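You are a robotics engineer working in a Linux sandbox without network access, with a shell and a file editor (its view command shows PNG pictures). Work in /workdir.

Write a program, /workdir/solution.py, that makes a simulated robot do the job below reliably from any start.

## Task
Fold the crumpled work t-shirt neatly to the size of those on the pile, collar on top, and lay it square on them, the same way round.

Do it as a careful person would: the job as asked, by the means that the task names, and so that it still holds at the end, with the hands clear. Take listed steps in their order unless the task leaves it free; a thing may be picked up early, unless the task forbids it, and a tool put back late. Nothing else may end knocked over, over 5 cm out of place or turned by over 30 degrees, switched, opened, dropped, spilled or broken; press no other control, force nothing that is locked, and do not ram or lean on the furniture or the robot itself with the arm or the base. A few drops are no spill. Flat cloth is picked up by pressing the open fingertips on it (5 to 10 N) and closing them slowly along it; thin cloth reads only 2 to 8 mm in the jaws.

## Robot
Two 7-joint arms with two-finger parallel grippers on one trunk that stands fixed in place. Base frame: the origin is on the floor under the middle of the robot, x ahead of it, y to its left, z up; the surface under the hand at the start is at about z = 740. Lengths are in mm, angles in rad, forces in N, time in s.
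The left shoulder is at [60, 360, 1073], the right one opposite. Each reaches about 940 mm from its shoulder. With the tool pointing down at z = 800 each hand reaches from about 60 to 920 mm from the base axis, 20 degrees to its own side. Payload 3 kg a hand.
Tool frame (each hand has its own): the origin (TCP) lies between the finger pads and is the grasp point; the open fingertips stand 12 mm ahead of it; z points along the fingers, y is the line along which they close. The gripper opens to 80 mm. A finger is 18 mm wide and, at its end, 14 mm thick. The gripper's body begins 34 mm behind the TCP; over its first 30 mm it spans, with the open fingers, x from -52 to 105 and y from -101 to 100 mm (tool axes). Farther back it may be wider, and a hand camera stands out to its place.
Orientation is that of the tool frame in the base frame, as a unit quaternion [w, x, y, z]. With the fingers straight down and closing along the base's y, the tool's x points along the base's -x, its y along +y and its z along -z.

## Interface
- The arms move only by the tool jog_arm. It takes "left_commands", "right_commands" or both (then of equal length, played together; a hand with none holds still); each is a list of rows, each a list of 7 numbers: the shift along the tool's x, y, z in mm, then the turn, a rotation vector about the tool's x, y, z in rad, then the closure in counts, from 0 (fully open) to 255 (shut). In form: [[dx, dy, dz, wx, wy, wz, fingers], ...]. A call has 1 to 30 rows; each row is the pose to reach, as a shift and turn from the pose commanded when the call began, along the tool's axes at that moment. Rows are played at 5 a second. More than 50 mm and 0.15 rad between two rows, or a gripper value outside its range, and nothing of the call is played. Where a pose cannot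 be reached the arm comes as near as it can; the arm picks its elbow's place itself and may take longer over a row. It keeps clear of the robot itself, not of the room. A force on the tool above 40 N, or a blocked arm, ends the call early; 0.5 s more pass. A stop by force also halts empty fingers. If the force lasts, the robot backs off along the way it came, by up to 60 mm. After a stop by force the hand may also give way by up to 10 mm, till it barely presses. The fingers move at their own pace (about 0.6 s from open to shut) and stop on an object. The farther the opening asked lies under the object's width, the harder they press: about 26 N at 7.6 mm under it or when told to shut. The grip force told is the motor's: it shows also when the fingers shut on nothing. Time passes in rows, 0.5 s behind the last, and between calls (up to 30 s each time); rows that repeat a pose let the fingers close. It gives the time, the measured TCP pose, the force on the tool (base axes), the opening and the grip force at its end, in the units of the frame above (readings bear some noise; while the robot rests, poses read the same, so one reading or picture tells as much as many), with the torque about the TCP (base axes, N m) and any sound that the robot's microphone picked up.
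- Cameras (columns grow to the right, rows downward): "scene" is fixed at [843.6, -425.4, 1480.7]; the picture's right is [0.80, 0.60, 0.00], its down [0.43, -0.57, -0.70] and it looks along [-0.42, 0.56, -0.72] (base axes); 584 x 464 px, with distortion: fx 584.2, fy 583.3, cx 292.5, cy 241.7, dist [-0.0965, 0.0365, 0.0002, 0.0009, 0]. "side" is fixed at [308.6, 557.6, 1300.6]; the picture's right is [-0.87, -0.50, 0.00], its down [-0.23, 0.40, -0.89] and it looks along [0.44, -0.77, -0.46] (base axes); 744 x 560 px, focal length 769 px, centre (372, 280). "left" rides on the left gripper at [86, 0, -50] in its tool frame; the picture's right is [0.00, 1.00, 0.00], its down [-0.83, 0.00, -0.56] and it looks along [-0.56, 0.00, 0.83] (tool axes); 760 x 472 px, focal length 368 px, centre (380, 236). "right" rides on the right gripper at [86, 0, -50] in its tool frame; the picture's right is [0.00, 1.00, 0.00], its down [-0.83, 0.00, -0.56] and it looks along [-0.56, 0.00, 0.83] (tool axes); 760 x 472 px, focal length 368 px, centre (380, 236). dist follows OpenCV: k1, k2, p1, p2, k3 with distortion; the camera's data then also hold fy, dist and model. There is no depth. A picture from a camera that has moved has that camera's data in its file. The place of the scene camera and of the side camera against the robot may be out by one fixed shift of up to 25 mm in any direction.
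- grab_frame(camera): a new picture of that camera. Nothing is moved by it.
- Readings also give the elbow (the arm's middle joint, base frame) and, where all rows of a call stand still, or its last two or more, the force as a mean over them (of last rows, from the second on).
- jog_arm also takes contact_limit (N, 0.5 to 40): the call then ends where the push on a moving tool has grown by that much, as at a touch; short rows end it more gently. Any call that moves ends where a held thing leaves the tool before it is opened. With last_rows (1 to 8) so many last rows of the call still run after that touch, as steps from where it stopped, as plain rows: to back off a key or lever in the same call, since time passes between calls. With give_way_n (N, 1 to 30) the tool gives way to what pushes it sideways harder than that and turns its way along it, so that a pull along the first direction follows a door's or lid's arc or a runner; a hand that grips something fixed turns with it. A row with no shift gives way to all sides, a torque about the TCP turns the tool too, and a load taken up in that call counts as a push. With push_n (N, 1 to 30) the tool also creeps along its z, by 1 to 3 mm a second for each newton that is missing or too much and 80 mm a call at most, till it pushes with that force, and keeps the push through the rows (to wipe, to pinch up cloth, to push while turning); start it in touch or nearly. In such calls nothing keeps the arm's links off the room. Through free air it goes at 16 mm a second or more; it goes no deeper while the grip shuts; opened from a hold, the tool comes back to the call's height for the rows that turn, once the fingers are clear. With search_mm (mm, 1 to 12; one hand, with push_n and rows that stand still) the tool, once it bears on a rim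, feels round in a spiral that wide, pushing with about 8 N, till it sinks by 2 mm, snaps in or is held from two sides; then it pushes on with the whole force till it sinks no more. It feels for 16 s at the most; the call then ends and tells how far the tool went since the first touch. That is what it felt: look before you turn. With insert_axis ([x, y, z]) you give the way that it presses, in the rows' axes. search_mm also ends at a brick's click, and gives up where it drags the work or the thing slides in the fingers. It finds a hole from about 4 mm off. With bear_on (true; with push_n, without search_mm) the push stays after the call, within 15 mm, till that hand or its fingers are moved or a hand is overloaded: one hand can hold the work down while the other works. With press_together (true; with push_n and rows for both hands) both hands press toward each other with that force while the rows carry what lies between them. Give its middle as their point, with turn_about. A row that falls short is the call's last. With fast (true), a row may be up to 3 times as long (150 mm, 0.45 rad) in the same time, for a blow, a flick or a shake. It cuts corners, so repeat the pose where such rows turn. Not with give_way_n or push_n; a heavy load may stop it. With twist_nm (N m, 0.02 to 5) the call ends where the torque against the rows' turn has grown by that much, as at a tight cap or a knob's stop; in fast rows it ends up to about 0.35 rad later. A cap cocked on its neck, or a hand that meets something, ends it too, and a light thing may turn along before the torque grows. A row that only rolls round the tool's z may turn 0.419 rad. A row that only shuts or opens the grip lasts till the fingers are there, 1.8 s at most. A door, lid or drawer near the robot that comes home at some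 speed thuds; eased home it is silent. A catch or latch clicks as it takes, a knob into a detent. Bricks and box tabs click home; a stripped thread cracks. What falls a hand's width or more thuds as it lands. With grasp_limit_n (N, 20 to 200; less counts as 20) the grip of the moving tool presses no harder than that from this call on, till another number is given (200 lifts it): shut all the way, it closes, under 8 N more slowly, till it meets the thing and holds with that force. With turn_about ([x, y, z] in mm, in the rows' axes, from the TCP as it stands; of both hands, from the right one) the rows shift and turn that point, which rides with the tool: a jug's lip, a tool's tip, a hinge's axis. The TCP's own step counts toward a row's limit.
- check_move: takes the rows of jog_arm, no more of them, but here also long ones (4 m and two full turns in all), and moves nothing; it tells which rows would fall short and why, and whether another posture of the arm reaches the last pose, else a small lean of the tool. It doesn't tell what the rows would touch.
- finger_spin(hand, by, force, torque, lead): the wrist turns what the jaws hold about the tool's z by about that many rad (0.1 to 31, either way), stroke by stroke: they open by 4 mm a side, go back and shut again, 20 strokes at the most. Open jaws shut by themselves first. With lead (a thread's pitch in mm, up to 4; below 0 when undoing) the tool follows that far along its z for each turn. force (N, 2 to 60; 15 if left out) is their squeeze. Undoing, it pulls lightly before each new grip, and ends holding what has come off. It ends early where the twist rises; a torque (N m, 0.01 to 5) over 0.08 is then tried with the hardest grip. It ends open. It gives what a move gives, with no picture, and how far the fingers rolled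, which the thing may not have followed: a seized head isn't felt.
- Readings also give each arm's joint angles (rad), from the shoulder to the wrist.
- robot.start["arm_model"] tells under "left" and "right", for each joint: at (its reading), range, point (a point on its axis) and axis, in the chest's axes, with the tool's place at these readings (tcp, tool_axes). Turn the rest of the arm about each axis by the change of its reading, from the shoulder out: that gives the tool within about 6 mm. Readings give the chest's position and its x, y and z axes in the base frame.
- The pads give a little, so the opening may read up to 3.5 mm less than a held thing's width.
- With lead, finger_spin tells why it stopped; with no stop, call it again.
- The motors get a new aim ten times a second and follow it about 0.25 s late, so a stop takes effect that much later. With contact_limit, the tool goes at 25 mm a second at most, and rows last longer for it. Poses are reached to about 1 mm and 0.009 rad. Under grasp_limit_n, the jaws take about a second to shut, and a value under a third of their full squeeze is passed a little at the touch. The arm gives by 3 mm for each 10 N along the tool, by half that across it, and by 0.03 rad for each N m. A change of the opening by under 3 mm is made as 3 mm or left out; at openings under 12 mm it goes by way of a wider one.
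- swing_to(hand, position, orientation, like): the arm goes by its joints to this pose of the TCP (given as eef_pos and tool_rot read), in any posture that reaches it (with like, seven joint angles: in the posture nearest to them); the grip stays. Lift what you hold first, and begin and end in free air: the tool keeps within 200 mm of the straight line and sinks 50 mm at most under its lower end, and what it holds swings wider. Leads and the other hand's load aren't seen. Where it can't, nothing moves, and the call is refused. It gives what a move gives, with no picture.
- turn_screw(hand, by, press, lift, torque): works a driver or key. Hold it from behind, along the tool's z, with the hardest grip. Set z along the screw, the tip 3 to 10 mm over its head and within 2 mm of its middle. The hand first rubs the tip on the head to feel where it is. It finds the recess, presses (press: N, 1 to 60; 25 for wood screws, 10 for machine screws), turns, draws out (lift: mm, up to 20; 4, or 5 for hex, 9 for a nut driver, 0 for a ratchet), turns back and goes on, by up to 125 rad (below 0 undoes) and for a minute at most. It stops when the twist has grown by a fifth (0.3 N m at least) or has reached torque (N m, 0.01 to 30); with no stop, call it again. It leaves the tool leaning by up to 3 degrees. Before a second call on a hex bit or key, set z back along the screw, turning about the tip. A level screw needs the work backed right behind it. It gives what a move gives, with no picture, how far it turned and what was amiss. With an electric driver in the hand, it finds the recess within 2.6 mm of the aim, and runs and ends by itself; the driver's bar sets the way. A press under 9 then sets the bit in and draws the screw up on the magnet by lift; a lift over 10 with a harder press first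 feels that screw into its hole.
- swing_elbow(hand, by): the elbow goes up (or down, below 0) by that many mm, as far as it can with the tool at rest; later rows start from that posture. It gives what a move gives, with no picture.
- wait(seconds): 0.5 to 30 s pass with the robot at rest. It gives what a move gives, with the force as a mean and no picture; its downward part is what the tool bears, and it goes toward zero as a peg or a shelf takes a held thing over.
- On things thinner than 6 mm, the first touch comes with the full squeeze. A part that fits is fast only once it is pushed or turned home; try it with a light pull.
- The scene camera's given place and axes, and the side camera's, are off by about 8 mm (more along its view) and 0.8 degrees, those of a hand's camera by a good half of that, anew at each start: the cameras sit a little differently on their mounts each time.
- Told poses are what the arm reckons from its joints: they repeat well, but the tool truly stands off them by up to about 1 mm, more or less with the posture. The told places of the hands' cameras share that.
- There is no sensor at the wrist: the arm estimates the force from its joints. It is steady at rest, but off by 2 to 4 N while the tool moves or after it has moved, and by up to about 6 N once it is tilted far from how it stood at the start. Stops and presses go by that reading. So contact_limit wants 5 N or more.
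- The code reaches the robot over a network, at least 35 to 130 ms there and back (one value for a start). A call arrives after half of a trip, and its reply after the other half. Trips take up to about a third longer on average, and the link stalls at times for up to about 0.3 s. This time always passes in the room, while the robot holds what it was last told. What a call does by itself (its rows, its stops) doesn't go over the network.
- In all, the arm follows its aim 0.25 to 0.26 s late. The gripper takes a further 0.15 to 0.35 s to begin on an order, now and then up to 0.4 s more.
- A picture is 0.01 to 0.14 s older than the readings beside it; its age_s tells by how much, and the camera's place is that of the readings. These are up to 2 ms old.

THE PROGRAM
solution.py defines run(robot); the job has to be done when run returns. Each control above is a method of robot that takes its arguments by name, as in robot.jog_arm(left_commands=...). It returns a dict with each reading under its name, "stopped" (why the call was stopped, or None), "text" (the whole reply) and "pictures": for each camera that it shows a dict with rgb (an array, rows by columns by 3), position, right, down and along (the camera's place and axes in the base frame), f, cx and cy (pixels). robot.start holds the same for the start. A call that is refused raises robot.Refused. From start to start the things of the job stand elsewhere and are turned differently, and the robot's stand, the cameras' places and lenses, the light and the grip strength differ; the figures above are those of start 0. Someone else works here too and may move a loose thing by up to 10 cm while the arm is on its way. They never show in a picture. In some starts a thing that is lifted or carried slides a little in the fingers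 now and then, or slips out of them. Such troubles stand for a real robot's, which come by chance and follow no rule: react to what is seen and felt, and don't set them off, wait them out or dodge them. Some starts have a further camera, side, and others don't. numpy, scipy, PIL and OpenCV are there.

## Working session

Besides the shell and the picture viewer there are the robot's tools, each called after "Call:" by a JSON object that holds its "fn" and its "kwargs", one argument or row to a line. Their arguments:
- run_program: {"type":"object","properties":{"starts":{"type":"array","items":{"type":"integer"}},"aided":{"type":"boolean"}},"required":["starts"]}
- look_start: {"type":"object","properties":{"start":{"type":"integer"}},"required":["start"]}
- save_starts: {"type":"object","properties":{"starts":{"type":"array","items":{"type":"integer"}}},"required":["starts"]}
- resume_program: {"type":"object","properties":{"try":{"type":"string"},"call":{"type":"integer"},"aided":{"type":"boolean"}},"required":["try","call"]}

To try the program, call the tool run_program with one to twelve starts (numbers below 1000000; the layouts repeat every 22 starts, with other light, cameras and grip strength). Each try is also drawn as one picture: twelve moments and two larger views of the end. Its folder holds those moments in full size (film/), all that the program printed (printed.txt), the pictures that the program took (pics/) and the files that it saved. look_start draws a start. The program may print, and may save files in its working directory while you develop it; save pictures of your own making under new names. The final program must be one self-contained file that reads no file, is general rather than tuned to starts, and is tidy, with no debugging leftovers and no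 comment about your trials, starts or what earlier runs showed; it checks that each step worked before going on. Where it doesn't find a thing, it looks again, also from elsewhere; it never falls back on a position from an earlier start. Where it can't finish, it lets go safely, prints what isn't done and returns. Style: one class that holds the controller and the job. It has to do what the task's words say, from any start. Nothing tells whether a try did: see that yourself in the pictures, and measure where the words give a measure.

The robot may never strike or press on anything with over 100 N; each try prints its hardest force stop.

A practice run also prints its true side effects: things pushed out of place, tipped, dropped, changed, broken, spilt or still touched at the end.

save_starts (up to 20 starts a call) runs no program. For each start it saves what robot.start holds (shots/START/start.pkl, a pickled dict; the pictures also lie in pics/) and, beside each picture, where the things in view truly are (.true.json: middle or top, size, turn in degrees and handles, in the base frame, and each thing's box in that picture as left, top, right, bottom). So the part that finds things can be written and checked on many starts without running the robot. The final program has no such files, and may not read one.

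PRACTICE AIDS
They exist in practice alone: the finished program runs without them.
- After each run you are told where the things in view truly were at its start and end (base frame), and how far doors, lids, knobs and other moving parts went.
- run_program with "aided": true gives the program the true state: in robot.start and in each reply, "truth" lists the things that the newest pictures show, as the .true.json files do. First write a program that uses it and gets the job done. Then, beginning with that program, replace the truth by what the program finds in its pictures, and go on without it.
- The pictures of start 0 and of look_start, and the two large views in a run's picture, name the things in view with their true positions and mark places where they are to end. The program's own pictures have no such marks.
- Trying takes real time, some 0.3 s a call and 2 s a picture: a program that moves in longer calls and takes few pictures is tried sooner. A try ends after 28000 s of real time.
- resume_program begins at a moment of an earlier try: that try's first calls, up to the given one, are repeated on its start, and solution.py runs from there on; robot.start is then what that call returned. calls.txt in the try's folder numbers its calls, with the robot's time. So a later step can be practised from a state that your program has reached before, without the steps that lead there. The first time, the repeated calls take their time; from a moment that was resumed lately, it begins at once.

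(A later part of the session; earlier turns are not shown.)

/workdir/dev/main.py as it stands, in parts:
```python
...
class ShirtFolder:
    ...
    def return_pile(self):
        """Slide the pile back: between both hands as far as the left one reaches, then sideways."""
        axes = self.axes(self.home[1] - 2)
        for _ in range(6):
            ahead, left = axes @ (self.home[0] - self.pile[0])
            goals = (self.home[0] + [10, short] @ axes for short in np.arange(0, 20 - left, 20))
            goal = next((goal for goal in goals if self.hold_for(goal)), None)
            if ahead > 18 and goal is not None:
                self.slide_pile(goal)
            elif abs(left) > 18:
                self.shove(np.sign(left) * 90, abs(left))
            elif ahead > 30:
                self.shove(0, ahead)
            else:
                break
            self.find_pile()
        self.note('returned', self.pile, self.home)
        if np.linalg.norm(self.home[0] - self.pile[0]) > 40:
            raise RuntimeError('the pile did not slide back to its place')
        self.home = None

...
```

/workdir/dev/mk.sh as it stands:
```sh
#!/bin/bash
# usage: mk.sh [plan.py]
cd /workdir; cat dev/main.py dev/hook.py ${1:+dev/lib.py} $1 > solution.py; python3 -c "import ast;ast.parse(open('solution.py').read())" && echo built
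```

```bash
cd /workdir; for s in 0 6 14 8 15 10 3 21; do echo "== $s"; grep -v '^[0-9]*   [.T] ' runs/065_start$s/log.txt | awk '$1>55' | cut -c1-150 ; done
```

```text
== 0
61 pile [[794 -492] -2.54]
61 shove 90 362 [779 -668 758] [815 -283 758]
78 pile [[823 -131] -1.21]
86 slide [675 -130] [70 -1.48 0]
99 pile [[683 -133] -0.42]
108 slide [821 -274] [130 -0.95 0]
124 pile [[819 -273] 0.44]
124 shove -90 221 [778 -89 759] [800 -338 759]
137 pile [[821 -489] -4.46]
137 returned [[821 -489] -4.46] [[794 -492] -2.54]
== 6
64 pile [[813 -444] 1.47]
64 shove 90 314 [796 -621 758] [820 -282 758]
80 pile [[817 -130] 2.38]
88 slide [688 -130] [60 2.49 0]
101 pile [[699 -129] 3.53]
109 slide [824 -284] [130 8 0]
124 pile [[822 -283] 4.09]
124 shove -90 162 [785 -102 759] [809 -290 759]
137 pile [[822 -439] -0.38]
137 returned [[822 -439] -0.38] [[813 -444] 1.47]
== 14
62 pile [[824 -524] -1.21]
62 shove 90 394 [763 -699 758] [842 -283 758]
79 pile [[856 -129] -0.38]
87 slide [678 -130] [100 -0.66 0]
101 pile [[683 -128] 0.28]
108 slide [849 -245] [130 0.64 0]
124 pile [[849 -239] 0.99]
124 shove -90 285 [762 -56 759] [830 -369 759]
139 pile [[856 -518] -3.65]
139 returned [[856 -518] -3.65] [[824 -524] -1.21]
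== 8
61 pile [[758 -449] -10.21]
61 shove 90 324 [725 -623 758] [799 -282 758]
77 pile [[827 -132] -10]
85 slide [643 -130] [98 -17.36 0]
99 pile [[652 -134] -11.24]
106 slide [810 -256] [128 -25 0]
121 pile [[807 -253] -11.24]
121 shove -90 202 [754 -60 759] [794 -298 759]
134 pile [[775 -450] -12.95]
134 returned [[775 -450] -12.95] [[758 -449] -10.21]
== 15
65 pile [[800 -408] 7.58]
65 shove 90 281 [807 -585 758] [793 -280 758]
80 pile [[775 -126] 8.85]
88 slide [688 -130] [30 4.61 0]
101 pile [[694 -128] 9.75]
109 slide [802 -328] [128 22 0]
126 pile [[802 -325] 10.47]
126 shove -90 83 [772 -146 759] [782 -255 759]
137 pile [[803 -404] 5.73]
137 returned [[803 -404] 5.73] [[800 -408] 7.58]
== 10
61 pile [[761 -611] -0.08]
61 shove 90 481 [712 -788 758] [779 -283 758]
82 pile [[786 -129] 0.17]
90 slide [681 -130] [30 0.09 0]
102 pile [[685 -130] 0.69]
110 slide [781 -332] [130 1.56 0]
126 pile [[782 -330] 1.82]
126 shove -90 282 [778 -149 759] [767 -457 759]
141 pile [[768 -606] -2.25]
141 returned [[768 -606] -2.25] [[761 -611] -0.08]
== 3
61 pile [[753 -514] 1.67]
61 shove 90 385 [757 -691 758] [760 -282 758]
78 pile [[754 -129] 3.19]
86 slide [688 -130] [30 1.67 0]
98 pile [[693 -129] 3.95]
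106 slide [764 -354] [120 8.26 0]
122 pile [[765 -351] 5.31]
122 shove -90 164 [751 -169 759] [750 -360 759]
133 pile [[755 -509] 0.25]
133 returned [[755 -509] 0.25] [[753 -514] 1.67]
== 21
68 pile [[783 -447] -1.05]
68 shove 90 317 [779 -623 758] [797 -283 758]
84 pile [[798 -129] -0.22]
93 slide [679 -130] [40 -0.15 0]
106 pile [[686 -130] 0.56]
114 slide [800 -307] [130 1.28 0]
130 pile [[798 -306] 1.7]
130 shove -90 141 [793 -125 759] [786 -292 759]
141 pile [[784 -442] -2.43]
141 returned [[784 -442] -2.43] [[783 -447] -1.05]
```

```bash
cd /workdir; sed -i 's/goals = (self.home\[0\] + \[10, short\] @ axes for/goals = (self.home[0] + short * axes[1] for/' dev/main.py; grep -n "goals = " dev/main.py; dev/mk.sh
```

```text
827:            goals = (self.home[0] + short * axes[1] for short in np.arange(0, 20 - left, 20))
built
```

Call:
{"fn": "run_program", "kwargs": {
  "starts": [22,28,36,29,41,33,24,30,32,37,40,27],
  "aided": true
}}

```text
start 22: the program ran to its end; ended at 762 s after 379 calls; force stops 1, the hardest at 40 N; side effects: work tee is still touched; picture: runs/066_start22/film.png
truly, at the start (base frame, mm): blue work t-shirt middle [704.0, 23.0, 752.0], its own corners (two of the hem, then the upper outer ends) [[614.0, -223.0, 741.0], [781.0, -123.0, 742.0], [794.0, 165.0, 744.0], [648.0, -180.0, 741.0]], the middle of its top edge [828.0, 139.0, 742.0], 33% lying open
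truly, at the end (base frame, mm): blue work t-shirt middle [651.0, 190.0, 1084.0], its own corners (two of the hem, then the upper outer ends) [[617.0, 422.0, 875.0], [656.0, 514.0, 1225.0], [669.0, 108.0, 902.0], [650.0, 113.0, 1092.0]], the middle of its top edge [646.0, -41.0, 1184.0], 16% lying open
EXC 762 TimeoutError('dev limit')

start 28: the program ran to its end; ended at 767 s after 376 calls; force stops 0; side effects: work tee is still touched; picture: runs/066_start28/film.png
truly, at the start (base frame, mm): blue work t-shirt middle [764.0, 99.0, 752.0], its own corners (two of the hem, then the upper outer ends) [[731.0, -161.0, 741.0], [871.0, -25.0, 742.0], [820.0, 258.0, 744.0], [756.0, -111.0, 741.0]], the middle of its top edge [858.0, 241.0, 742.0], 33% lying open; folded work t-shirt middle [816.0, -446.0, 769.0], turned -89.0 degrees
truly, at the end (base frame, mm): blue work t-shirt middle [707.0, 252.0, 856.0], its own corners (two of the hem, then the upper outer ends) [[690.0, 437.0, 1139.0], [648.0, 369.0, 899.0], [703.0, 18.0, 771.0], [692.0, 340.0, 741.0]], the middle of its top edge [661.0, 40.0, 742.0], 17% lying open
EXC 767 TimeoutError('dev limit')

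start 36: the program ran to its end; ended at 761 s after 384 calls; force stops 0; side effects: bar spacer0 tipped; bar spacer1 tipped; work tee is still touched; picture: runs/066_start36/film.png
truly, at the start (base frame, mm): blue work t-shirt middle [688.0, -14.0, 752.0], its own corners (two of the hem, then the upper outer ends) [[669.0, -276.0, 741.0], [802.0, -133.0, 742.0], [735.0, 147.0, 744.0], [691.0, -225.0, 741.0]], the middle of its top edge [775.0, 132.0, 742.0], 33% lying open
truly, at the end (base frame, mm): blue work t-shirt middle [646.0, 377.0, 1139.0], its own corners (two of the hem, then the upper outer ends) [[650.0, -42.0, 1268.0], [631.0, 228.0, 959.0], [654.0, 665.0, 1072.0], [676.0, 367.0, 916.0]], the middle of its top edge [644.0, 627.0, 1173.0], 15% lying open
EXC 761 TimeoutError('dev limit')

start 29: the program ran to its end; ended at 766 s after 390 calls; force stops 0; side effects: work tee is still touched; picture: runs/066_start29/film.png
truly, at the start (base frame, mm): blue work t-shirt middle [627.0, 26.0, 752.0], its own corners (two of the hem, then the upper outer ends) [[494.0, -199.0, 741.0], [676.0, -131.0, 742.0], [742.0, 149.0, 744.0], [536.0, -163.0, 741.0]], the middle of its top edge [771.0, 118.0, 742.0], 33% lying open; folded work t-shirt middle [610.0, -510.0, 769.0], turned -95.0 degrees; folded work t-shirt middle [615.0, -525.0, 749.0], turned -97.0 degrees
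truly, at the end (base frame, mm): blue work t-shirt middle [591.0, 113.0, 750.0], its own corners (two of the hem, then the upper outer ends) [[473.0, 519.0, 746.0], [812.0, 336.0, 742.0], [689.0, -158.0, 755.0], [766.0, 102.0, 746.0]], the middle of its top edge [502.0, -158.0, 770.0], 50% lying open; spacer sleeve middle [671.0, 684.0, 765.0], turned -90.0 degrees; spacer sleeve middle [611.0, 684.0, 765.0], turned -90.0 degrees
EXC 766 TimeoutError('dev limit')

start 41: the program ran to its end; ended at 765 s after 366 calls; force stops 1, the hardest at 40 N; side effects: none; picture: runs/066_start41/film.png
truly, at the start (base frame, mm): blue work t-shirt middle [644.0, 86.0, 752.0], its own corners (two of the hem, then the upper outer ends) [[632.0, -175.0, 741.0], [761.0, -30.0, 742.0], [688.0, 249.0, 744.0], [652.0, -124.0, 741.0]], the middle of its top edge [728.0, 234.0, 742.0], 33% lying open; folded work t-shirt middle [715.0, -432.0, 769.0], turned -81.0 degrees; folded work t-shirt middle [720.0, -430.0, 749.0], turned -83.0 degrees
truly, at the end (base frame, mm): blue work t-shirt middle [603.0, 196.0, 746.0], its own corners (two of the hem, then the upper outer ends) [[507.0, -157.0, 746.0], [773.0, -158.0, 742.0], [906.0, 335.0, 741.0], [528.0, 374.0, 747.0]], the middle of its top edge [564.0, 493.0, 742.0], 74% lying open; folded work t-shirt middle [715.0, -432.0, 769.0], turned -81.0 degrees; spacer sleeve middle [671.0, 734.0, 765.0], turned -90.0 degrees; folded work t-shirt middle [720.0, -430.0, 749.0], turned -83.0 degrees; spacer sleeve middle [611.0, 734.0, 765.0], turned -90.0 degrees; lens tray middle [685.0, 810.0, 746.0], turned -90.0 degrees
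EXC 765 TimeoutError('dev limit')

start 33: the program ran to its end; ended at 764 s after 369 calls; force stops 2, the hardest at 40 N; side effects: work tee is still touched; picture: runs/066_start33/film.png
truly, at the start (base frame, mm): blue work t-shirt middle [547.0, 147.0, 752.0], its own corners (two of the hem, then the upper outer ends) [[509.0, -112.0, 741.0], [652.0, 20.0, 742.0], [606.0, 304.0, 744.0], [534.0, -64.0, 741.0]], the middle of its top edge [645.0, 286.0, 742.0], 33% lying open; folded work t-shirt middle [683.0, -390.0, 769.0], turned -95.0 degrees; folded work t-shirt middle [687.0, -405.0, 749.0], turned -98.0 degrees
truly, at the end (base frame, mm): blue work t-shirt middle [629.0, 221.0, 750.0], its own corners (two of the hem, then the upper outer ends) [[441.0, -172.0, 762.0], [762.0, 114.0, 741.0], [453.0, 579.0, 749.0], [913.0, 111.0, 751.0]], the middle of its top edge [757.0, 419.0, 743.0], 52% lying open; folded work t-shirt middle [683.0, -390.0, 769.0], turned -95.0 degrees; folded work t-shirt middle [687.0, -405.0, 749.0], turned -98.0 degrees
EXC 764 TimeoutError('dev limit')

start 24: the program ran to its end; ended at 470 s after 209 calls; force stops 0; side effects: none; picture: runs/066_start24/film.png
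truly, at the start (base frame, mm): blue work t-shirt middle [705.0, 102.0, 752.0], its own corners (two of the hem, then the upper outer ends) [[606.0, -140.0, 741.0], [776.0, -46.0, 742.0], [801.0, 241.0, 744.0], [642.0, -99.0, 741.0]], the middle of its top edge [834.0, 214.0, 742.0], 33% lying open; folded work t-shirt middle [728.0, -442.0, 769.0], turned -90.0 degrees; folded work t-shirt middle [734.0, -451.0, 749.0], turned -92.0 degrees
truly, at the end (base frame, mm): blue work t-shirt middle [700.0, -421.0, 797.0], its own corners (two of the hem, then the upper outer ends) [[836.0, -318.0, 783.0], [814.0, -456.0, 792.0], [801.0, -462.0, 811.0], [739.0, -452.0, 799.0]], the middle of its top edge [882.0, -416.0, 781.0], 26% lying open
ok 470 4047

start 30: the program ran to its end; ended at 766 s after 383 calls; force stops 2, the hardest at 40 N; side effects: work tee is still touched; picture: runs/066_start30/film.png
truly, at the start (base frame, mm): blue work t-shirt middle [716.0, 44.0, 752.0], its own corners (two of the hem, then the upper outer ends) [[660.0, -212.0, 741.0], [812.0, -90.0, 742.0], [786.0, 197.0, 744.0], [689.0, -165.0, 741.0]], the middle of its top edge [823.0, 176.0, 742.0], 33% lying open; folded work t-shirt middle [759.0, -448.0, 769.0], turned -100.0 degrees; folded work t-shirt middle [762.0, -457.0, 749.0], turned -102.0 degrees
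truly, at the end (base frame, mm): blue work t-shirt middle [586.0, 245.0, 753.0], its own corners (two of the hem, then the upper outer ends) [[840.0, 96.0, 742.0], [495.0, -209.0, 766.0], [689.0, 301.0, 749.0], [596.0, 560.0, 742.0]], the middle of its top edge [613.0, 489.0, 742.0], 41% lying open; spacer sleeve middle [711.0, 734.0, 765.0], turned -90.0 degrees; spacer sleeve middle [771.0, 734.0, 765.0], turned -90.0 degrees; lens tray middle [785.0, 810.0, 746.0], turned -90.0 degrees; folded work t-shirt middle [762.0, -457.0, 749.0], turned -102.0 degrees; folded work t-shirt middle [759.0, -448.0, 769.0], turned -100.0 degrees
EXC 766 TimeoutError('dev limit')

start 32: the program ran to its end; ended at 766 s after 379 calls; force stops 0; side effects: bar spacer0 tipped; bar spacer1 tipped; picture: runs/066_start32/film.png
truly, at the start (base frame, mm): blue work t-shirt middle [702.0, -97.0, 752.0], its own corners (two of the hem, then the upper outer ends) [[687.0, -358.0, 741.0], [818.0, -214.0, 742.0], [748.0, 65.0, 744.0], [708.0, -307.0, 741.0]], the middle of its top edge [788.0, 51.0, 742.0], 33% lying open; folded work t-shirt middle [761.0, -610.0, 769.0], turned -90.0 degrees; folded work t-shirt middle [766.0, -619.0, 749.0], turned -93.0 degrees
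truly, at the end (base frame, mm): blue work t-shirt middle [689.0, 241.0, 750.0], its own corners (two of the hem, then the upper outer ends) [[509.0, 637.0, 752.0], [827.0, 335.0, 760.0], [496.0, -96.0, 758.0], [881.0, 376.0, 741.0]], the middle of its top edge [838.0, 30.0, 742.0], 54% lying open
EXC 766 TimeoutError('dev limit')

start 37: the program ran to its end; ended at 760 s after 362 calls; force stops 0; side effects: work tee is still touched; picture: runs/066_start37/film.png
truly, at the start (base frame, mm): blue work t-shirt middle [655.0, 116.0, 752.0], its own corners (two of the hem, then the upper outer ends) [[566.0, -131.0, 741.0], [732.0, -29.0, 742.0], [744.0, 258.0, 744.0], [601.0, -88.0, 741.0]], the middle of its top edge [778.0, 233.0, 742.0], 33% lying open
truly, at the end (base frame, mm): blue work t-shirt middle [645.0, 240.0, 1056.0], its own corners (two of the hem, then the upper outer ends) [[710.0, 344.0, 912.0], [661.0, 571.0, 1260.0], [627.0, 383.0, 773.0], [643.0, -103.0, 1259.0]], the middle of its top edge [608.0, 63.0, 920.0], 20% lying open
EXC 760 TimeoutError('dev limit')

start 40: the program ran to its end; ended at 761 s after 376 calls; force stops 1, the hardest at 40 N; side effects: work tee is still touched; picture: runs/066_start40/film.png
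truly, at the start (base frame, mm): blue work t-shirt middle [530.0, -9.0, 752.0], its own corners (two of the hem, then the upper outer ends) [[483.0, -266.0, 741.0], [630.0, -139.0, 742.0], [595.0, 147.0, 744.0], [510.0, -218.0, 741.0]], the middle of its top edge [632.0, 127.0, 742.0], 33% lying open; folded work t-shirt middle [716.0, -528.0, 769.0], turned -87.0 degrees; folded work t-shirt middle [721.0, -533.0, 749.0], turned -90.0 degrees
truly, at the end (base frame, mm): blue work t-shirt middle [647.0, 142.0, 1042.0], its own corners (two of the hem, then the upper outer ends) [[637.0, -216.0, 1286.0], [689.0, 41.0, 886.0], [646.0, 478.0, 1264.0], [640.0, 2.0, 763.0]], the middle of its top edge [637.0, 348.0, 909.0], 19% lying open
EXC 761 TimeoutError('dev limit')

start 27: the program ran to its end; ended at 658 s after 297 calls; force stops 0; side effects: none; picture: runs/066_start27/film.png
truly, at the start (base frame, mm): blue work t-shirt middle [617.0, -26.0, 752.0], its own corners (two of the hem, then the upper outer ends) [[619.0, -288.0, 741.0], [740.0, -135.0, 742.0], [652.0, 139.0, 744.0], [637.0, -235.0, 741.0]], the middle of its top edge [693.0, 127.0, 742.0], 33% lying open; folded work t-shirt middle [672.0, -543.0, 769.0], turned -88.0 degrees; folded work t-shirt middle [677.0, -548.0, 749.0], turned -90.0 degrees
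truly, at the end (base frame, mm): blue work t-shirt middle [642.0, -526.0, 793.0], its own corners (two of the hem, then the upper outer ends) [[768.0, -376.0, 754.0], [783.0, -618.0, 794.0], [697.0, -571.0, 793.0], [738.0, -513.0, 794.0]], the middle of its top edge [815.0, -541.0, 781.0], 28% lying open
ok 658 5439
```

```bash
cd /workdir; for s in 22 28 36 29; do echo "== $s"; grep -v '^[0-9]*   [.TP] ' runs/066_start$s/log.txt | grep -v pull | cut -c1-170 | head -75; done
```

```text
== 22
5 pile [[796 -484] -2.54]
5 edge 538 near 500 hem -179
13 bias right [5 5] 0.01
25 bias left [-1 2] 0.01
28 neck [3.5 None]
28 heap 1 [727 293]
45 pile [[793 -489] -2.69]
45 edge 596 near 558 hem -98
62 tail right [652 184]
84 tail left [698 278]
121 neck [6 None]
121 neck [3.5 None]
121 sleeve again [648 657]
162 neck [1.69 [[914 458] [817 562]]]
162 shoulder 100 [898 360]
213 neck [5.3 None]
213 TROUBLE the collar does not show on the flat shirt
222 neck [5.3 None]
223 neck [3.5 None]
223 heap 1 [610 564]
238 pile [[793 -489] -2.4]
238 edge 608 near 570 hem -78
252 swing refused right [678 25 1020] 90 [0 -20]
256 tail right [712 10.01]
281 tail left [794 242]
323 neck [5.37 [[646 623] [508 677]]]
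323 shoulder 100 [723 566]
350 TROUBLE the left hand did not reach [ 940.  571. 1290.]
368 tail left [694 260]
406 neck [6 None]
406 neck [3.5 None]
406 sleeve again [728 602]
447 neck [6 None]
447 neck [3.5 None]
447 TROUBLE the collar does not show on the spread shirt
460 neck [5.3 None]
461 neck [3.5 None]
461 heap -1 [609 52]
474 pile [[793 -489] -2.33]
474 edge 608 near 570 hem -78
490 tail right [778 50]
518 tail left [638 248]
554 neck [6 None]
554 neck [3.5 None]
554 sleeve again [880 470]
595 neck [6 None]
595 neck [3.5 None]
595 TROUBLE the collar does not show on the spread shirt
613 tail left [734 180]
646 neck [6 None]
646 neck [3.5 None]
646 sleeve again [640 610]
691 neck [6 None]
691 neck [3.5 None]
691 TROUBLE the collar does not show on the spread shirt
710 tail left [768 175]
745 neck [6 None]
745 neck [3.5 None]
745 sleeve again [804 542]
Traceback (most recent call last):
  File "solution.py", line 1015, in run
    try: plan(d); print('ok',round(d.state['clock']),round(time.time()-d.t0))
         ~~~~^^^
  File "solution.py", line 1019, in plan
    def plan(d): d.run()
                 ~~~~~^^
  File "solution.py", line 959, in run
    self.fold_and_stack()
    ~~~~~~~~~~~~~~~~~~~^^
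  File "solution.py", line 945, in fold_and_stack
    shirt, neck, shoulder, sleeve, hem = self.open_out()
                                         ~~~~~~~~~~~~~^^
  File "solution.py", line 927, in open_out
    self.spread(-1 if tries % 4 == 0 else 1)
    ~~~~~~~~~~~^^^^^^^^^^^^^^^^^^^^^^^^^^^^^
== 28
5 pile [[814 -446] 1.46]
5 edge 576 near 538 hem -128
12 bias right [-2 -2] 0.01
24 bias left [-6 1] 0.01
27 neck [3.5 None]
27 heap 1 [734 368]
45 pile [[814 -445] 1.64]
45 edge 598 near 560 hem -95
63 tail right [658 202]
87 tail left [692 272]
130 neck [4.25 [[854 517] [746 599]]]
130 shoulder 100 [872 417]
186 neck [5.3 None]
186 TROUBLE the collar does not show on the flat shirt
196 neck [5.3 None]
197 neck [2.98 [[730 -62] [578 -54]]]
197 heap -1 [723 -33]
215 pile [[815 -445] 1.7]
215 edge 594 near 556 hem -101
230 tail right [782 4.06]
255 tail left [622 220]
294 neck [6 None]
294 neck [1.08 [[826 86] [718 -21]]]
297 TROUBLE the shirt lies with its collar to the right
309 neck [5.3 None]
310 neck [0.99 [[822 87] [716 -17.77]]]
310 heap -1 [604 -38]
323 pile [[815 -445] 1.57]
323 edge 596 near 558 hem -98
339 tail right [674 30]
367 tail left [632 210]
405 neck [0.75 [[916 472] [816 586]]]
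405 shoulder 40 [901 428]
414 missed [left]
459 neck [5.3 None]
459 TROUBLE the collar does not show on the flat shirt
469 neck [5.3 None]
470 neck [3.5 None]
470 heap -1 [718 -58]
488 pile [[815 -445] 1.54]
488 edge 596 near 558 hem -98
504 tail right [732 84]
534 tail left [652 229]
573 neck [6 None]
573 neck [3.5 None]
573 sleeve again [712 517]
614 neck [6 None]
614 neck [3.5 None]
614 TROUBLE the collar does not show on the spread shirt
632 tail left [718 210]
667 neck [5.71 [[863 298] [792 434]]]
667 neck [3.5 None]
667 sleeve again [624 594]
710 neck [6 None]
710 neck [1.27 [[712 12.23] [597 -90]]]
713 TROUBLE the shirt lies with its collar to the right
726 neck [5.3 None]
727 neck [3.5 None]
727 heap 1 [601 581]
736 missed [left]
748 pile [[815 -445] 1.64]
748 edge 596 near 558 hem -98
766 tail right [770 16.46]
Traceback (most recent call last):
  File "solution.py", line 1015, in run
    try: plan(d); print('ok',round(d.state['clock']),round(time.time()-d.t0))
         ~~~~^^^
  File "solution.py", line 1019, in plan
    def plan(d): d.run()
                 ~~~~~^^
  File "solution.py", line 959, in run
    self.fold_and_stack()
    ~~~~~~~~~~~~~~~~~~~^^
  File "solution.py", line 945, in fold_and_stack
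    shirt, neck, shoulder, sleeve, hem = self.open_out()
== 36
5 pile [[814 -524] -2.06]
5 edge 532 near 494 hem -187
13 bias right [-1 1] 0.01
24 bias left [-4 2] 0.01
27 neck [3.5 None]
27 heap 1 [641 250]
44 pile [[821 -525] -2.15]
44 edge 624 near 586 hem -50
61 tail right [664 190]
84 tail left [738 256]
124 neck [5.9 [[898 517] [760 614]]]
124 shoulder 100 [899 417]
151 TROUBLE the left hand did not reach [ 940.  594. 1290.]
169 tail left [778 252]
207 neck [6 None]
207 neck [3.5 None]
207 sleeve again [850 555]
253 neck [6 None]
253 neck [3.5 None]
253 TROUBLE the collar does not show on the spread shirt
270 tail left [802 288]
305 TROUBLE a move was stopped: stopped in row 18 (right hand): the held thing left the tool; the commanded pose is now the measured one
326 neck [5.3 None]
327 neck [3.5 None]
327 heap -1 [673 9.45]
340 pile [[821 -526] -2.38]
340 edge 626 near 588 hem -46
356 tail right [756 82]
384 tail left [678 250]
418 neck [6 None]
418 neck [0.97 [[922 151] [817 42]]]
421 TROUBLE the shirt lies with its collar to the right
434 neck [5.3 None]
435 neck [0.9 [[919 148] [815 40]]]
435 heap -1 [637 7.6]
453 pile [[821 -526] -2.26]
453 edge 624 near 586 hem -50
469 tail right [676 2.23]
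492 tail left [784 238]
530 neck [6 None]
530 neck [3.5 None]
530 sleeve again [834 554]
572 neck [6 None]
572 neck [3.5 None]
572 TROUBLE the collar does not show on the spread shirt
590 tail left [720 238]
626 neck [6 None]
626 neck [3.5 None]
626 sleeve again [682 685]
668 neck [6 None]
668 neck [3.5 None]
668 TROUBLE the collar does not show on the spread shirt
681 neck [5.3 None]
682 neck [3.5 None]
682 heap 1 [620 659]
696 pile [[821 -524] -2.02]
696 edge 624 near 586 hem -50
713 tail right [738 57]
738 tail left [770 216]
Traceback (most recent call last):
  File "solution.py", line 1015, in run
    try: plan(d); print('ok',round(d.state['clock']),round(time.time()-d.t0))
         ~~~~^^^
  File "solution.py", line 1019, in plan
    def plan(d): d.run()
                 ~~~~~^^
  File "solution.py", line 959, in run
    self.fold_and_stack()
    ~~~~~~~~~~~~~~~~~~~^^
  File "solution.py", line 945, in fold_and_stack
    shirt, neck, shoulder, sleeve, hem = self.open_out()
                                         ~~~~~~~~~~~~~^^
  File "solution.py", line 927, in open_out
    self.spread(-1 if tries % 4 == 0 else 1)
    ~~~~~~~~~~~^^^^^^^^^^^^^^^^^^^^^^^^^^^^^
== 29
5 pile [[616 -506] -5.04]
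5 edge 386 near 440 hem -200
12 bias right [3 4] 0
24 bias left [-1 7] 0.01
26 neck [3.5 None]
26 heap 1 [699 289]
42 pile [[614 -511] -5.23]
42 edge 384 near 440 hem -200
57 tail right [560 216]
81 tail left [592 264]
120 neck [6 None]
120 neck [3.5 None]
120 sleeve again [746 434]
159 neck [5.14 [[712 518] [562 546]]]
159 neck [3.5 None]
159 TROUBLE the collar does not show on the spread shirt
177 tail left [586 274]
214 neck [1 [[794 409] [676 506]]]
214 shoulder 100 [812 307]
223 missed [left]
266 neck [2.15 [[630 494] [496 496]]]
266 marks [555 495] -0.84 [760 451] [900 404] [528 -171] area 157908
266 TROUBLE the shirt does not lie flat
276 neck [1.89 [[630 493] [494 495]]]
276 marks [555 494] -0.82 [760 450] [900 400] [528 -172] area 157832
277 neck [2.03 [[628 490] [496 492]]]
277 heap 1 [499 465]
293 pile [[613 -510] -5.18]
293 edge 382 near 440 hem -200
309 tail right [622 88]
337 tail left [586 164]
376 neck [6 None]
376 neck [3.5 None]
376 sleeve again [714 416]
415 neck [5.77 [[784 399] [672 475]]]
415 shoulder 100 [830 313]
423 missed [left]
465 neck [5.3 None]
465 TROUBLE the collar does not show on the flat shirt
474 neck [5.3 None]
475 neck [3.5 None]
475 heap -1 [498 -156]
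490 pile [[615 -512] -5.14]
490 edge 384 near 440 hem -200
504 tail right [550 82]
529 tail left [566 132]
565 neck [6 None]
565 neck [3.5 None]
565 sleeve again [588 472]
605 neck [6 None]
605 neck [3.5 None]
605 TROUBLE the collar does not show on the spread shirt
623 tail left [540 154]
664 neck [6 None]
664 neck [3.5 None]
664 sleeve again [798 320]
702 neck [6 None]
702 neck [3.5 None]
702 TROUBLE the collar does not show on the spread shirt
722 tail left [574 172]
763 neck [6 None]
763 neck [3.5 None]
763 sleeve again [832 323]
Traceback (most recent call last):
  File "solution.py", line 1015, in run
    try: plan(d); print('ok',round(d.state['clock']),round(time.time()-d.t0))
         ~~~~^^^
  File "solution.py", line 1019, in plan
    def plan(d): d.run()
                 ~~~~~^^
  File "solution.py", line 959, in run
    self.fold_and_stack()
    ~~~~~~~~~~~~~~~~~~~^^
  File "solution.py", line 945, in fold_and_stack
    shirt, neck, shoulder, sleeve, hem = self.open_out()
```

```bash
cd /workdir; for s in 41 33 30 32 37 40; do echo "== $s"; grep -v '^[0-9]*   [.TP] ' runs/066_start$s/log.txt | grep -v -e pull -e '^ ' -e 'None\]$' -e ' pile ' -e bias| cut -c1-200 | head -48; done
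```

```text
== 41
5 edge 386 near 440 hem -188
28 heap 1 [592 353]
45 edge 446 near 441 hem -187
61 tail right [540 166]
89 tail left [664 260]
126 neck [1.69 [[825 376] [712 483]]]
126 shoulder 100 [844 277]
135 missed [left]
180 TROUBLE the collar does not show on the flat shirt
191 heap 1 [521 494]
205 edge 442 near 440 hem -188
221 tail right [590 -38]
251 tail left [540 259]
290 sleeve again [640 587]
334 TROUBLE the collar does not show on the spread shirt
353 tail left [562 276]
394 sleeve again [622 546]
434 TROUBLE the collar does not show on the spread shirt
449 heap -1 [457 -152]
462 edge 440 near 440 hem -188
477 tail right [502 12]
508 tail left [612 276]
549 neck [1.98 [[812 -53] [686 -145]]]
552 TROUBLE the shirt lies with its collar to the right
567 neck [2.07 [[812 -46] [688 -140]]]
567 heap -1 [469 -185]
584 edge 440 near 440 hem -188
601 tail right [528 -13.77]
631 tail left [588 238]
671 neck [1.55 [[858 372] [747 484]]]
671 shoulder 100 [867 271]
718 neck [3.2 [[620 520] [470 500]]]
718 marks [546 510] 7.75 [750 479] [921 384] [824 -159] area 265592
718 white 0
759 neck [3.12 [[654 515] [488 524]]]
759 marks [579 519] -2.98 [778 457] [926 314] [812 -157] area 269972
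759 white 7352
Traceback (most recent call last):
TimeoutError: dev limit
== 33
5 edge 382 near 440 hem -160
27 heap 1 [519 419]
44 edge 406 near 440 hem -161
61 tail right [552 196]
85 tail left [564 186]
130 neck [5.96 [[769 368] [687 494]]]
130 sleeve again [580 585]
173 TROUBLE the collar does not show on the spread shirt
192 tail left [602 236]
232 sleeve again [560 593]
270 TROUBLE the collar does not show on the spread shirt
289 tail left [554 237]
328 sleeve again [602 568]
369 TROUBLE the collar does not show on the spread shirt
385 heap -1 [453 -135]
401 edge 410 near 440 hem -161
417 tail right [538 72]
443 tail left [512 276]
485 sleeve again [836 323]
525 neck [2.88 [[712 -178] [558 -201]]]
528 TROUBLE the shirt lies with its collar to the right
542 neck [2.04 [[708 -173] [558 -194]]]
542 heap -1 [555 -167]
560 edge 412 near 440 hem -161
575 tail right [618 98]
600 tail left [532 244]
640 sleeve again [570 609]
685 TROUBLE the collar does not show on the spread shirt
705 tail left [584 252]
743 neck [3.48 [[824 409] [702 510]]]
743 shoulder 100 [840 309]
752 missed [left]
Traceback (most recent call last):
TimeoutError: dev limit
== 30
5 edge 486 near 480 hem -200
28 heap 1 [709 316]
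45 edge 498 near 480 hem -200
62 tail right [570 160]
86 tail left [614 270]
124 neck [1.01 [[882 359] [768 463]]]
124 shoulder 100 [895 259]
171 TROUBLE the collar does not show on the flat shirt
182 heap 1 [543 480]
192 missed [left]
208 edge 508 near 480 hem -200
225 tail right [574 -40]
251 tail left [548 240]
289 sleeve again [724 523]
334 TROUBLE the collar does not show on the spread shirt
355 tail left [574 284]
393 neck [5.82 [[618 520] [494 534]]]
393 sleeve again [706 506]
432 TROUBLE the collar does not show on the spread shirt
446 heap -1 [507 -147]
459 edge 512 near 480 hem -200
475 tail right [678 44]
501 tail left [562 266]
541 neck [1.51 [[900 -1.77] [795 -112]]]
545 TROUBLE the shirt lies with its collar to the right
559 neck [1.23 [[896 2.03] [792 -109]]]
559 heap -1 [522 -173]
572 edge 512 near 480 hem -200
588 tail right [586 88]
618 tail left [534 234]
657 sleeve again [800 543]
694 TROUBLE the collar does not show on the spread shirt
714 tail left [598 246]
753 sleeve again [616 559]
Traceback (most recent call last):
TimeoutError: dev limit
== 32
5 edge 486 near 480 hem -200
27 heap 1 [651 166]
45 edge 580 near 542 hem -122
60 tail right [640 168]
90 tail left [740 264]
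129 neck [4.23 [[768 560] [634 629]]]
129 sleeve again [826 522]
171 neck [3.41 [[780 592] [640 643]]]
171 TROUBLE the collar does not show on the spread shirt
189 tail left [626 244]
226 sleeve again [634 650]
270 TROUBLE the collar does not show on the spread shirt
289 tail left [650 228]
326 sleeve again [682 628]
365 neck [4.22 [[628 636] [506 669]]]
365 TROUBLE the collar does not show on the spread shirt
379 neck [4.4 [[626 638] [506 672]]]
379 marks [554 658] -15.8 [668 508] [836 288] [522 -126] area 116464
380 neck [4.58 [[628 637] [508 671]]]
380 marks [556 658] -15.82 [670 506] [836 290] [522 -125] area 116528
380 white 0
423 TROUBLE the collar does not show on the flat shirt
434 heap 1 [594 575]
453 edge 594 near 556 hem -101
470 tail right [742 60]
495 tail left [708 210]
533 neck [4.31 [[753 502] [643 634]]]
533 shoulder 100 [762 407]
579 neck [3.83 [[720 544] [572 587]]]
579 TROUBLE the shirt has not the shape that was expected
588 neck [4 [[722 544] [572 587]]]
589 heap 1 [603 542]
602 edge 592 near 554 hem -104
621 tail right [732 188]
621 TROUBLE the right hand cannot reach the cloth at [734. 202.]
642 heap 1 [735 274]
655 edge 592 near 554 hem -104
671 tail right [682 200]
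671 TROUBLE the right hand cannot reach the cloth at [686. 214.]
687 tail right [672 198]
712 tail left [614 206]
747 neck [3.39 [[900 76] [790 -34]]]
750 TROUBLE the shirt lies with its collar to the right
764 neck [2.85 [[896 76] [790 -32]]]
764 heap -1 [605 -57]
Traceback (most recent call last):
TimeoutError: dev limit
== 37
5 edge 488 near 480 hem -177
28 heap 1 [680 389]
46 edge 594 near 556 hem -101
62 tail right [648 173]
87 tail left [646 258]
131 sleeve again [634 687]
175 neck [1.34 [[921 454] [819 570]]]
175 shoulder 40 [905 410]
222 TROUBLE the collar does not show on the flat shirt
232 heap 1 [713 561]
247 edge 594 near 556 hem -101
264 tail right [648 -11.77]
288 tail left [702 268]
327 neck [1.5 [[844 510] [728 614]]]
327 shoulder 100 [869 412]
335 missed [left]
385 TROUBLE the collar does not show on the flat shirt
395 heap 1 [658 577]
406 missed [left]
422 edge 596 near 558 hem -98
438 tail right [648 28]
470 tail left [660 262]
514 sleeve again [796 607]
557 neck [4.31 [[934 452] [820 568]]]
557 shoulder 100 [907 355]
565 missed [left]
618 TROUBLE the collar does not show on the flat shirt
629 heap -1 [757 -54]
642 edge 596 near 558 hem -98
658 tail right [656 17.37]
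683 tail left [698 309]
695 TROUBLE a move was stopped: stopped in row 4 (left hand): the held thing left the tool; the commanded pose is now the measured one
713 tail left [690 304]
727 TROUBLE a move was stopped: stopped in row 4 (left hand): the held thing left the tool; the commanded pose is now the measured one
744 tail left [686 308]
Traceback (most recent call last):
TimeoutError: dev limit
== 40
5 edge 388 near 440 hem -200
27 heap 1 [506 260]
41 edge 448 near 443 hem -200
57 tail right [542 188]
74 TROUBLE a move was stopped: stopped in row 12 (right hand): the force on the tool passed its limit at 40 N (the readings are from after the stop); t
87 tail left [578 280]
129 neck [0.71 [[764 408] [642 502]]]
129 shoulder 100 [796 310]
137 missed [left]
160 TROUBLE the cloth slipped from the left hand
177 tail left [606 282]
215 neck [1.49 [[858 362] [750 474]]]
215 shoulder 100 [861 261]
259 TROUBLE the collar does not show on the flat shirt
270 heap -1 [518 -151]
282 edge 448 near 443 hem -200
298 tail right [544 -44]
323 tail left [554 262]
358 neck [1.78 [[862 -22] [748 -131]]]
361 TROUBLE the shirt lies with its collar to the right
376 neck [1.61 [[859 -17.77] [746 -127]]]
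376 heap -1 [463 -185]
393 edge 446 near 441 hem -200
409 tail right [542 24]
434 tail left [638 234]
473 neck [3.6 [[824 376] [708 484]]]
473 shoulder 100 [838 276]
487 TROUBLE a move was stopped: stopped in row 3 (left hand): the held thing left the tool; the commanded pose is now the measured one
508 tail left [582 234]
550 neck [1.54 [[766 411] [644 505]]]
550 shoulder 100 [788 312]
564 TROUBLE a move was stopped: stopped in row 3 (left hand): the held thing left the tool; the commanded pose is now the measured one
587 neck [0.85 [[768 389] [654 494]]]
587 heap 1 [517 546]
605 edge 446 near 441 hem -200
622 tail right [620 -90]
646 tail left [718 236]
687 neck [1.99 [[829 362] [720 474]]]
687 shoulder 100 [842 262]
722 TROUBLE a move was stopped: stopped in row 23 (left hand): the held thing left the tool; the commanded pose is now the measured one
742 tail left [646 286]
Traceback (most recent call last):
TimeoutError: dev limit
```

```bash
cd /workdir; for s in 24 27; do echo "== $s"; grep -v '^[0-9]*   [.P] ' runs/066_start$s/log.txt | grep -v -e pull | cut -c1-260 ; done
```

```text
== 24
5   T 1 [[606 -140 741] [776 -46 742] [801 241 744] [642 -99 741]] neck [834 214 742] open 0.33 top 792 box [[862 289 742] [719 390 758] [542 -104 750] [750 -147 753]]
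5 pile [[733 -443] 0.51]
5 edge 490 near 480 hem -200
7   T 2 [[606 -140 741] [776 -46 742] [801 241 744] [642 -99 741]] neck [834 214 742] open 0.33 top 792 box [[862 289 742] [719 390 758] [542 -104 750] [750 -147 753]]
12   T 3 [[606 -140 741] [776 -46 742] [801 241 744] [642 -99 741]] neck [834 214 742] open 0.33 top 792 box [[862 289 742] [719 390 758] [542 -104 750] [750 -147 753]]
12 bias right [7 -2] 0.01
16   T 4 [[606 -140 741] [776 -46 742] [801 241 744] [642 -99 741]] neck [834 214 742] open 0.33 top 792 box [[862 289 742] [719 390 758] [542 -104 750] [750 -147 753]]
19   T 5 [[606 -140 741] [776 -46 742] [801 241 744] [642 -99 741]] neck [834 214 742] open 0.33 top 792 box [[862 289 742] [719 390 758] [542 -104 750] [750 -147 753]]
23   T 6 [[606 -140 741] [776 -46 742] [801 241 744] [642 -99 741]] neck [834 214 742] open 0.33 top 792 box [[862 289 742] [719 390 758] [542 -104 750] [750 -147 753]]
23 bias left [-6 -0] 0.01
26   T 7 [[606 -140 741] [776 -46 742] [801 241 744] [642 -99 741]] neck [834 214 742] open 0.33 top 792 box [[862 289 742] [719 390 758] [542 -104 750] [750 -147 753]]
26 neck [3.5 None]
26 heap 1 [741 375]
40   T 8 [[606 -140 741] [776 -46 742] [799 272 745] [642 -99 741]] neck [827 225 742] open 0.33 top 833 box [[849 303 748] [731 394 797] [542 -103 750] [750 -144 755]]
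40 pile [[727 -441] 0.63]
40 edge 484 near 479 hem -200
56   T 9 [[566 161 757] [631 299 791] [634 368 1140] [620 363 742]] neck [678 393 1088] open 0.1 top 1265 box [[694 419 1012] [564 442 812] [487 295 754] [570 157 745]]
56 tail right [574 156]
79   T 10 [[584 -254 1242] [617 -273 801] [656 238 743] [600 -106 741]] neck [560 90 746] open 0.2 top 1248 box [[681 234 745] [537 251 750] [591 -266 855] [612 -282 830]]
79 tail left [568 252]
113   T 11 [[467 -212 763] [826 80 745] [543 557 741] [898 154 752]] neck [654 449 742] open 0.51 top 781 box 
113 neck [6 None]
113 neck [3.5 None]
113 sleeve again [572 563]
158   T 12 [[466 -211 761] [804 109 754] [470 561 743] [944 49 741]] neck [810 404 742] open 0.62 top 769 box 
158 neck [1.14 [[880 363] [774 476]]]
158 shoulder 100 [886 262]
199   T 13 [[573 -179 742] [815 -156 745] [948 386 758] [617 308 754]] neck [595 476 742] open 0.68 top 775 box 
199 neck [3.15 [[678 488] [540 498]]]
199 marks [603 493] -4.06 [804 437] [966 380] [810 -157] area 243988
199 white 2264
239   T 14 [[823 -205 742] [577 -178 746] [553 361 748] [911 325 741]] neck [583 451 742] open 0.72 top 788 box 
239 neck [0.49 [[658 480] [508 468]]]
239 marks [583 474] 4.56 [786 431] [943 296] [822 -212] area 259532
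239 white 0
239 flat [-119 -121 -123 -123 -119] [293 337 255 251 247] [360 -178] [239 -686]
256 far fold 462 725 {left:[780 416] right:[808 -196]} [[694 430 769] [638 -210 769]]
266   T 15 [[643 -208 746] [582 -179 746] [555 358 749] [821 320 750]] neck [586 452 742] open 0.49 top 788 box [[672 -202 745] [663 478 746] [466 440 750] [481 -196 747]]
278 sleeve [838 300] [819 299] [544 286]
286   T 16 [[645 -208 747] [582 -179 746] [554 359 749] [545 302 764]] neck [586 452 742] open 0.43 top 795 box [[672 -202 746] [663 478 747] [466 440 750] [481 -196 747]]
286 strip -216 478 [[460 686] [464 700] [462 698] [464 698] [462 694] [466 688]]
303 swing refused right [497 -174 875] 215 [16.38 11.47]
318 hem fold {left:[660 -184] right:[500 -172]} 116 [[660 416 790] [500 404 790]]
336   T 17 [[646 396 776] [582 404 766] [554 361 745] [545 307 761]] neck [586 452 742] open 0.22 top 812 box [[697 142 748] [664 478 743] [456 434 751] [468 144 765]]
336 package [[578 303] 92 341 246] fill 0.92
342   T 18 [[646 396 776] [582 404 766] [554 361 745] [545 307 761]] neck [586 452 742] open 0.22 top 812 box [[697 142 748] [664 478 743] [456 434 751] [468 144 765]]
342 pile [[727 -441] 0.71]
342 shove 90 311 [728 -618 758] [736 -283 758]
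357   T 19 [[646 396 776] [582 404 766] [554 361 745] [545 307 761]] neck [586 452 742] open 0.22 top 812 box [[697 142 748] [664 478 743] [456 434 751] [468 144 765]]
357 pile [[734 -130] 1.35]
366 slide [685 -130] [30 0.7 0]
378   T 20 [[646 396 776] [582 404 766] [554 361 745] [545 307 761]] neck [586 452 742] open 0.22 top 812 box [[697 142 748] [664 478 743] [456 434 751] [468 144 765]]
378 pile [[688 -128] 1.5]
384   T 21 [[646 396 776] [582 404 766] [554 361 745] [545 307 761]] neck [586 452 742] open 0.22 top 812 box [[697 142 748] [664 478 743] [456 434 751] [468 144 765]]
384 package [[578 303] 92 341 246] fill 0.92
429   T 22 [[797 -3 783] [781 -143 793] [768 -149 812] [706 -142 799]] neck [846 -98 781] open 0.27 top 829 box [[866 -26 799] [517 0 794] [512 -231 800] [807 -252 788]]
429 stack [[3 -14.36] -0.65] over [3.96 -6.31] [-3.7 22]
438 slide [728 -381] [120 3.14 0]
455   T 23 [[835 -254 783] [821 -393 792] [807 -400 811] [746 -393 799]] neck [886 -348 781] open 0.26 top 829 box [[848 -502 788] [905 -276 798] [554 -254 795] [552 -484 800]]
455 pile [[727 -380] 1.96]
455 shove -90 61 [723 -200 759] [721 -286 759]
464   T 24 [[836 -318 783] [814 -456 792] [801 -462 811] [739 -452 799]] neck [882 -416 781] open 0.26 top 829 box [[905 -345 798] [557 -302 795] [540 -532 800] [835 -567 788]]
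464 pile [[722 -438] -1.76]
464 returned [[722 -438] -1.76] [[727 -441] 0.71]
== 27
5   T 1 [[619 -288 741] [740 -135 742] [652 139 744] [637 -235 741]] neck [693 127 742] open 0.33 top 792 box [[754 -238 753] [691 207 742] [520 245 758] [546 -279 750]]
5 pile [[677 -536] 1.85]
5 edge 440 near 440 hem -200
8   T 2 [[619 -288 741] [740 -135 742] [652 139 744] [637 -235 741]] neck [693 127 742] open 0.33 top 792 box [[754 -238 753] [691 207 742] [520 245 758] [546 -279 750]]
13   T 3 [[619 -288 741] [740 -135 742] [652 139 744] [637 -235 741]] neck [693 127 742] open 0.33 top 792 box [[754 -238 753] [691 207 742] [520 245 758] [546 -279 750]]
13 bias right [5 5] 0.01
17   T 4 [[619 -288 741] [740 -135 742] [652 139 744] [637 -235 741]] neck [693 127 742] open 0.33 top 792 box [[754 -238 753] [691 207 742] [520 245 758] [546 -279 750]]
20   T 5 [[619 -288 741] [740 -135 742] [652 139 744] [637 -235 741]] neck [693 127 742] open 0.33 top 792 box [[754 -238 753] [691 207 742] [520 245 758] [546 -279 750]]
24   T 6 [[619 -288 741] [740 -135 742] [652 139 744] [637 -235 741]] neck [693 127 742] open 0.33 top 792 box [[754 -238 753] [691 207 742] [520 245 758] [546 -279 750]]
24 bias left [1 -5] 0.01
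27   T 7 [[619 -288 741] [740 -135 742] [652 139 744] [637 -235 741]] neck [693 127 742] open 0.33 top 792 box [[754 -238 753] [691 207 742] [520 245 758] [546 -279 750]]
27 neck [3.5 None]
27 heap 1 [550 232]
43   T 8 [[619 -288 741] [740 -135 742] [641 157 744] [637 -235 741]] neck [688 132 742] open 0.33 top 836 box [[755 -236 755] [681 212 752] [538 245 804] [546 -279 750]]
43 pile [[673 -542] 1.95]
43 edge 436 near 440 hem -200
58   T 9 [[513 207 742] [601 315 779] [629 370 1124] [550 402 741]] neck [652 362 1051] open 0.1 top 1263 box [[685 367 1123] [582 461 795] [481 317 765] [526 204 742]]
58 tail right [528 200]
86   T 10 [[589 -258 1224] [638 -263 840] [624 192 748] [610 -121 741]] neck [614 63 742] open 0.2 top 1257 box [[632 -275 841] [648 187 746] [493 181 746] [583 -267 873]]
86 tail left [632 192]
122   T 11 [[439 -217 745] [771 66 752] [436 536 751] [925 43 745]] neck [774 385 742] open 0.6 top 784 box 
122 neck [0.75 [[842 346] [732 451]]]
122 shoulder 100 [858 245]
130 missed [left]
177   T 12 [[501 -181 745] [723 -176 742] [903 351 755] [563 300 767]] neck [554 453 757] open 0.64 top 785 box 
177 neck [5.3 None]
177 TROUBLE the collar does not show on the flat shirt
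187   T 13 [[501 -181 745] [723 -176 742] [903 351 755] [563 300 767]] neck [554 453 757] open 0.64 top 785 box 
187 neck [5.3 None]
188   T 14 [[501 -181 745] [723 -176 742] [903 351 755] [563 300 767]] neck [554 453 757] open 0.64 top 785 box 
188 neck [3.5 None]
188 heap 1 [497 452]
205   T 15 [[501 -181 745] [723 -176 742] [902 352 754] [554 292 778]] neck [542 446 793] open 0.63 top 824 box 
205 pile [[673 -542] 1.85]
205 edge 436 near 440 hem -200
221   T 16 [[581 197 741] [519 15 742] [679 402 819] [499 348 972]] neck [605 391 1199] open 0.15 top 1259 box [[679 402 819] [531 408 1018] [500 31 753] [530 6 742]]
221 tail right [532 8.93]
235 TROUBLE a move was stopped: stopped in row 10 (right hand): the held thing left the tool; the commanded pose is now the measured one
244   T 17 [[520 57 742] [572 15 746] [677 350 756] [457 388 743]] neck [692 472 752] open 0.26 top 822 box [[707 516 753] [521 485 752] [496 50 763] [588 -12 753]]
244 neck [5.3 None]
245   T 18 [[520 57 742] [572 15 746] [677 350 756] [457 388 743]] neck [692 472 752] open 0.26 top 822 box [[707 516 753] [521 485 752] [496 50 763] [588 -12 753]]
245 neck [3.5 None]
245 heap 1 [625 509]
262   T 19 [[520 57 742] [572 15 746] [677 350 756] [464 410 751]] neck [689 480 742] open 0.25 top 828 box [[690 512 753] [557 500 765] [496 50 763] [588 -12 753]]
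262 pile [[673 -542] 1.9]
262 edge 436 near 440 hem -200
278   T 20 [[586 222 742] [525 72 742] [655 298 835] [553 395 1047]] neck [628 421 1123] open 0.18 top 1254 box [[663 455 1082] [526 424 1011] [502 88 742] [590 78 753]]
278 tail right [554 62]
300   T 21 [[582 -302 788] [584 -242 1222] [599 -148 741] [575 182 741]] neck [612 86 741] open 0.23 top 1246 box [[613 -280 782] [646 185 751] [490 228 753] [581 -304 774]]
300 tail left [526 230]
338   T 22 [[809 74 745] [448 -198 748] [830 155 756] [570 552 751]] neck [637 467 742] open 0.55 top 776 box 
338 neck [5.59 [[710 439] [596 548]]]
338 shoulder 100 [739 341]
387   T 23 [[813 -120 745] [521 -166 749] [573 317 755] [915 373 754]] neck [568 489 742] open 0.72 top 772 box 
387 neck [2.47 [[638 514] [492 506]]]
387 marks [563 510] 3.06 [768 470] [938 356] [832 -124] area 259376
387 white 0
427   T 24 [[514 -188 751] [821 -199 742] [905 338 755] [529 322 746]] neck [568 453 742] open 0.78 top 786 box 
427 neck [0.68 [[646 474] [498 468]]]
427 marks [571 471] 2.47 [774 428] [943 314] [836 -203] area 277460
427 white 6236
465   T 25 [[788 -174 742] [514 -186 747] [522 353 748] [907 356 746]] neck [560 486 742] open 0.76 top 773 box 
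465 neck [1.07 [[634 507] [484 504]]]
465 marks [559 505] 1.09 [760 452] [925 330] [806 -187] area 270132
465 white 0
465 flat [-129 -131 -135 -137 -133] [273 337 247 247 247] [366 -175] [247 -692]
480 far fold 428 696 {left:[754 437] right:[792 -171]} [[662 451 769] [596 -185 769]]
491   T 26 [[621 -186 750] [520 -185 747] [524 351 748] [779 328 755]] neck [564 485 742] open 0.55 top 773 box 
499 sleeve [796 306] [777 306] [503 320]
508   T 27 [[621 -186 750] [520 -185 747] [524 351 745] [499 331 779]] neck [564 485 742] open 0.48 top 786 box [[703 -178 742] [635 501 760] [432 472 755] [430 -180 745]]
508 strip -196 502 [[432 650] [432 660] [430 670] [426 678] [428 684] [430 694]]
519 missed [left]
541 hem fold {left:[675 -156] right:[452 -164]} 140 [[675 437 790] [452 437 798]]
559   T 28 [[656 409 774] [536 505 749] [524 351 745] [501 342 761]] neck [564 485 742] open 0.25 top 799 box [[704 449 774] [432 471 756] [427 178 747] [680 161 759]]
559 package [[563 334] 85 344 283] fill 0.87
564   T 29 [[656 409 774] [536 505 749] [524 351 745] [501 342 761]] neck [564 485 742] open 0.25 top 799 box [[704 449 774] [432 471 756] [427 178 747] [680 161 759]]
564 pile [[673 -542] 1.9]
564 shove 90 412 [678 -719 758] [679 -282 758]
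581   T 30 [[656 409 774] [536 505 749] [524 351 745] [501 342 761]] neck [564 485 742] open 0.25 top 799 box [[704 449 774] [432 471 756] [427 178 747] [680 161 759]]
581 pile [[675 -129] 2.27]
587   T 31 [[656 409 774] [536 505 749] [524 351 745] [501 342 761]] neck [564 485 742] open 0.25 top 799 box [[704 449 774] [432 471 756] [427 178 747] [680 161 759]]
587 package [[563 334] 85 344 282] fill 0.87
635   T 32 [[776 57 750] [792 -200 795] [704 -157 793] [742 -97 794]] neck [820 -121 781] open 0.29 top 824 box [[776 57 750] [497 12 801] [501 -233 806] [789 -259 798]]
635 stack [[19.85 2.75] 3.81] over [3.32 -5.94] [-12.74 45]
635 shove -90 413 [669 50 759] [668 -387 759]
652   T 33 [[768 -376 754] [783 -618 794] [697 -571 793] [738 -513 794]] neck [815 -541 781] open 0.28 top 824 box [[808 -415 792] [497 -392 801] [490 -639 805] [778 -676 797]]
652 pile [[670 -542] -0.06]
652 returned [[670 -542] -0.06] [[673 -542] 1.9]
```

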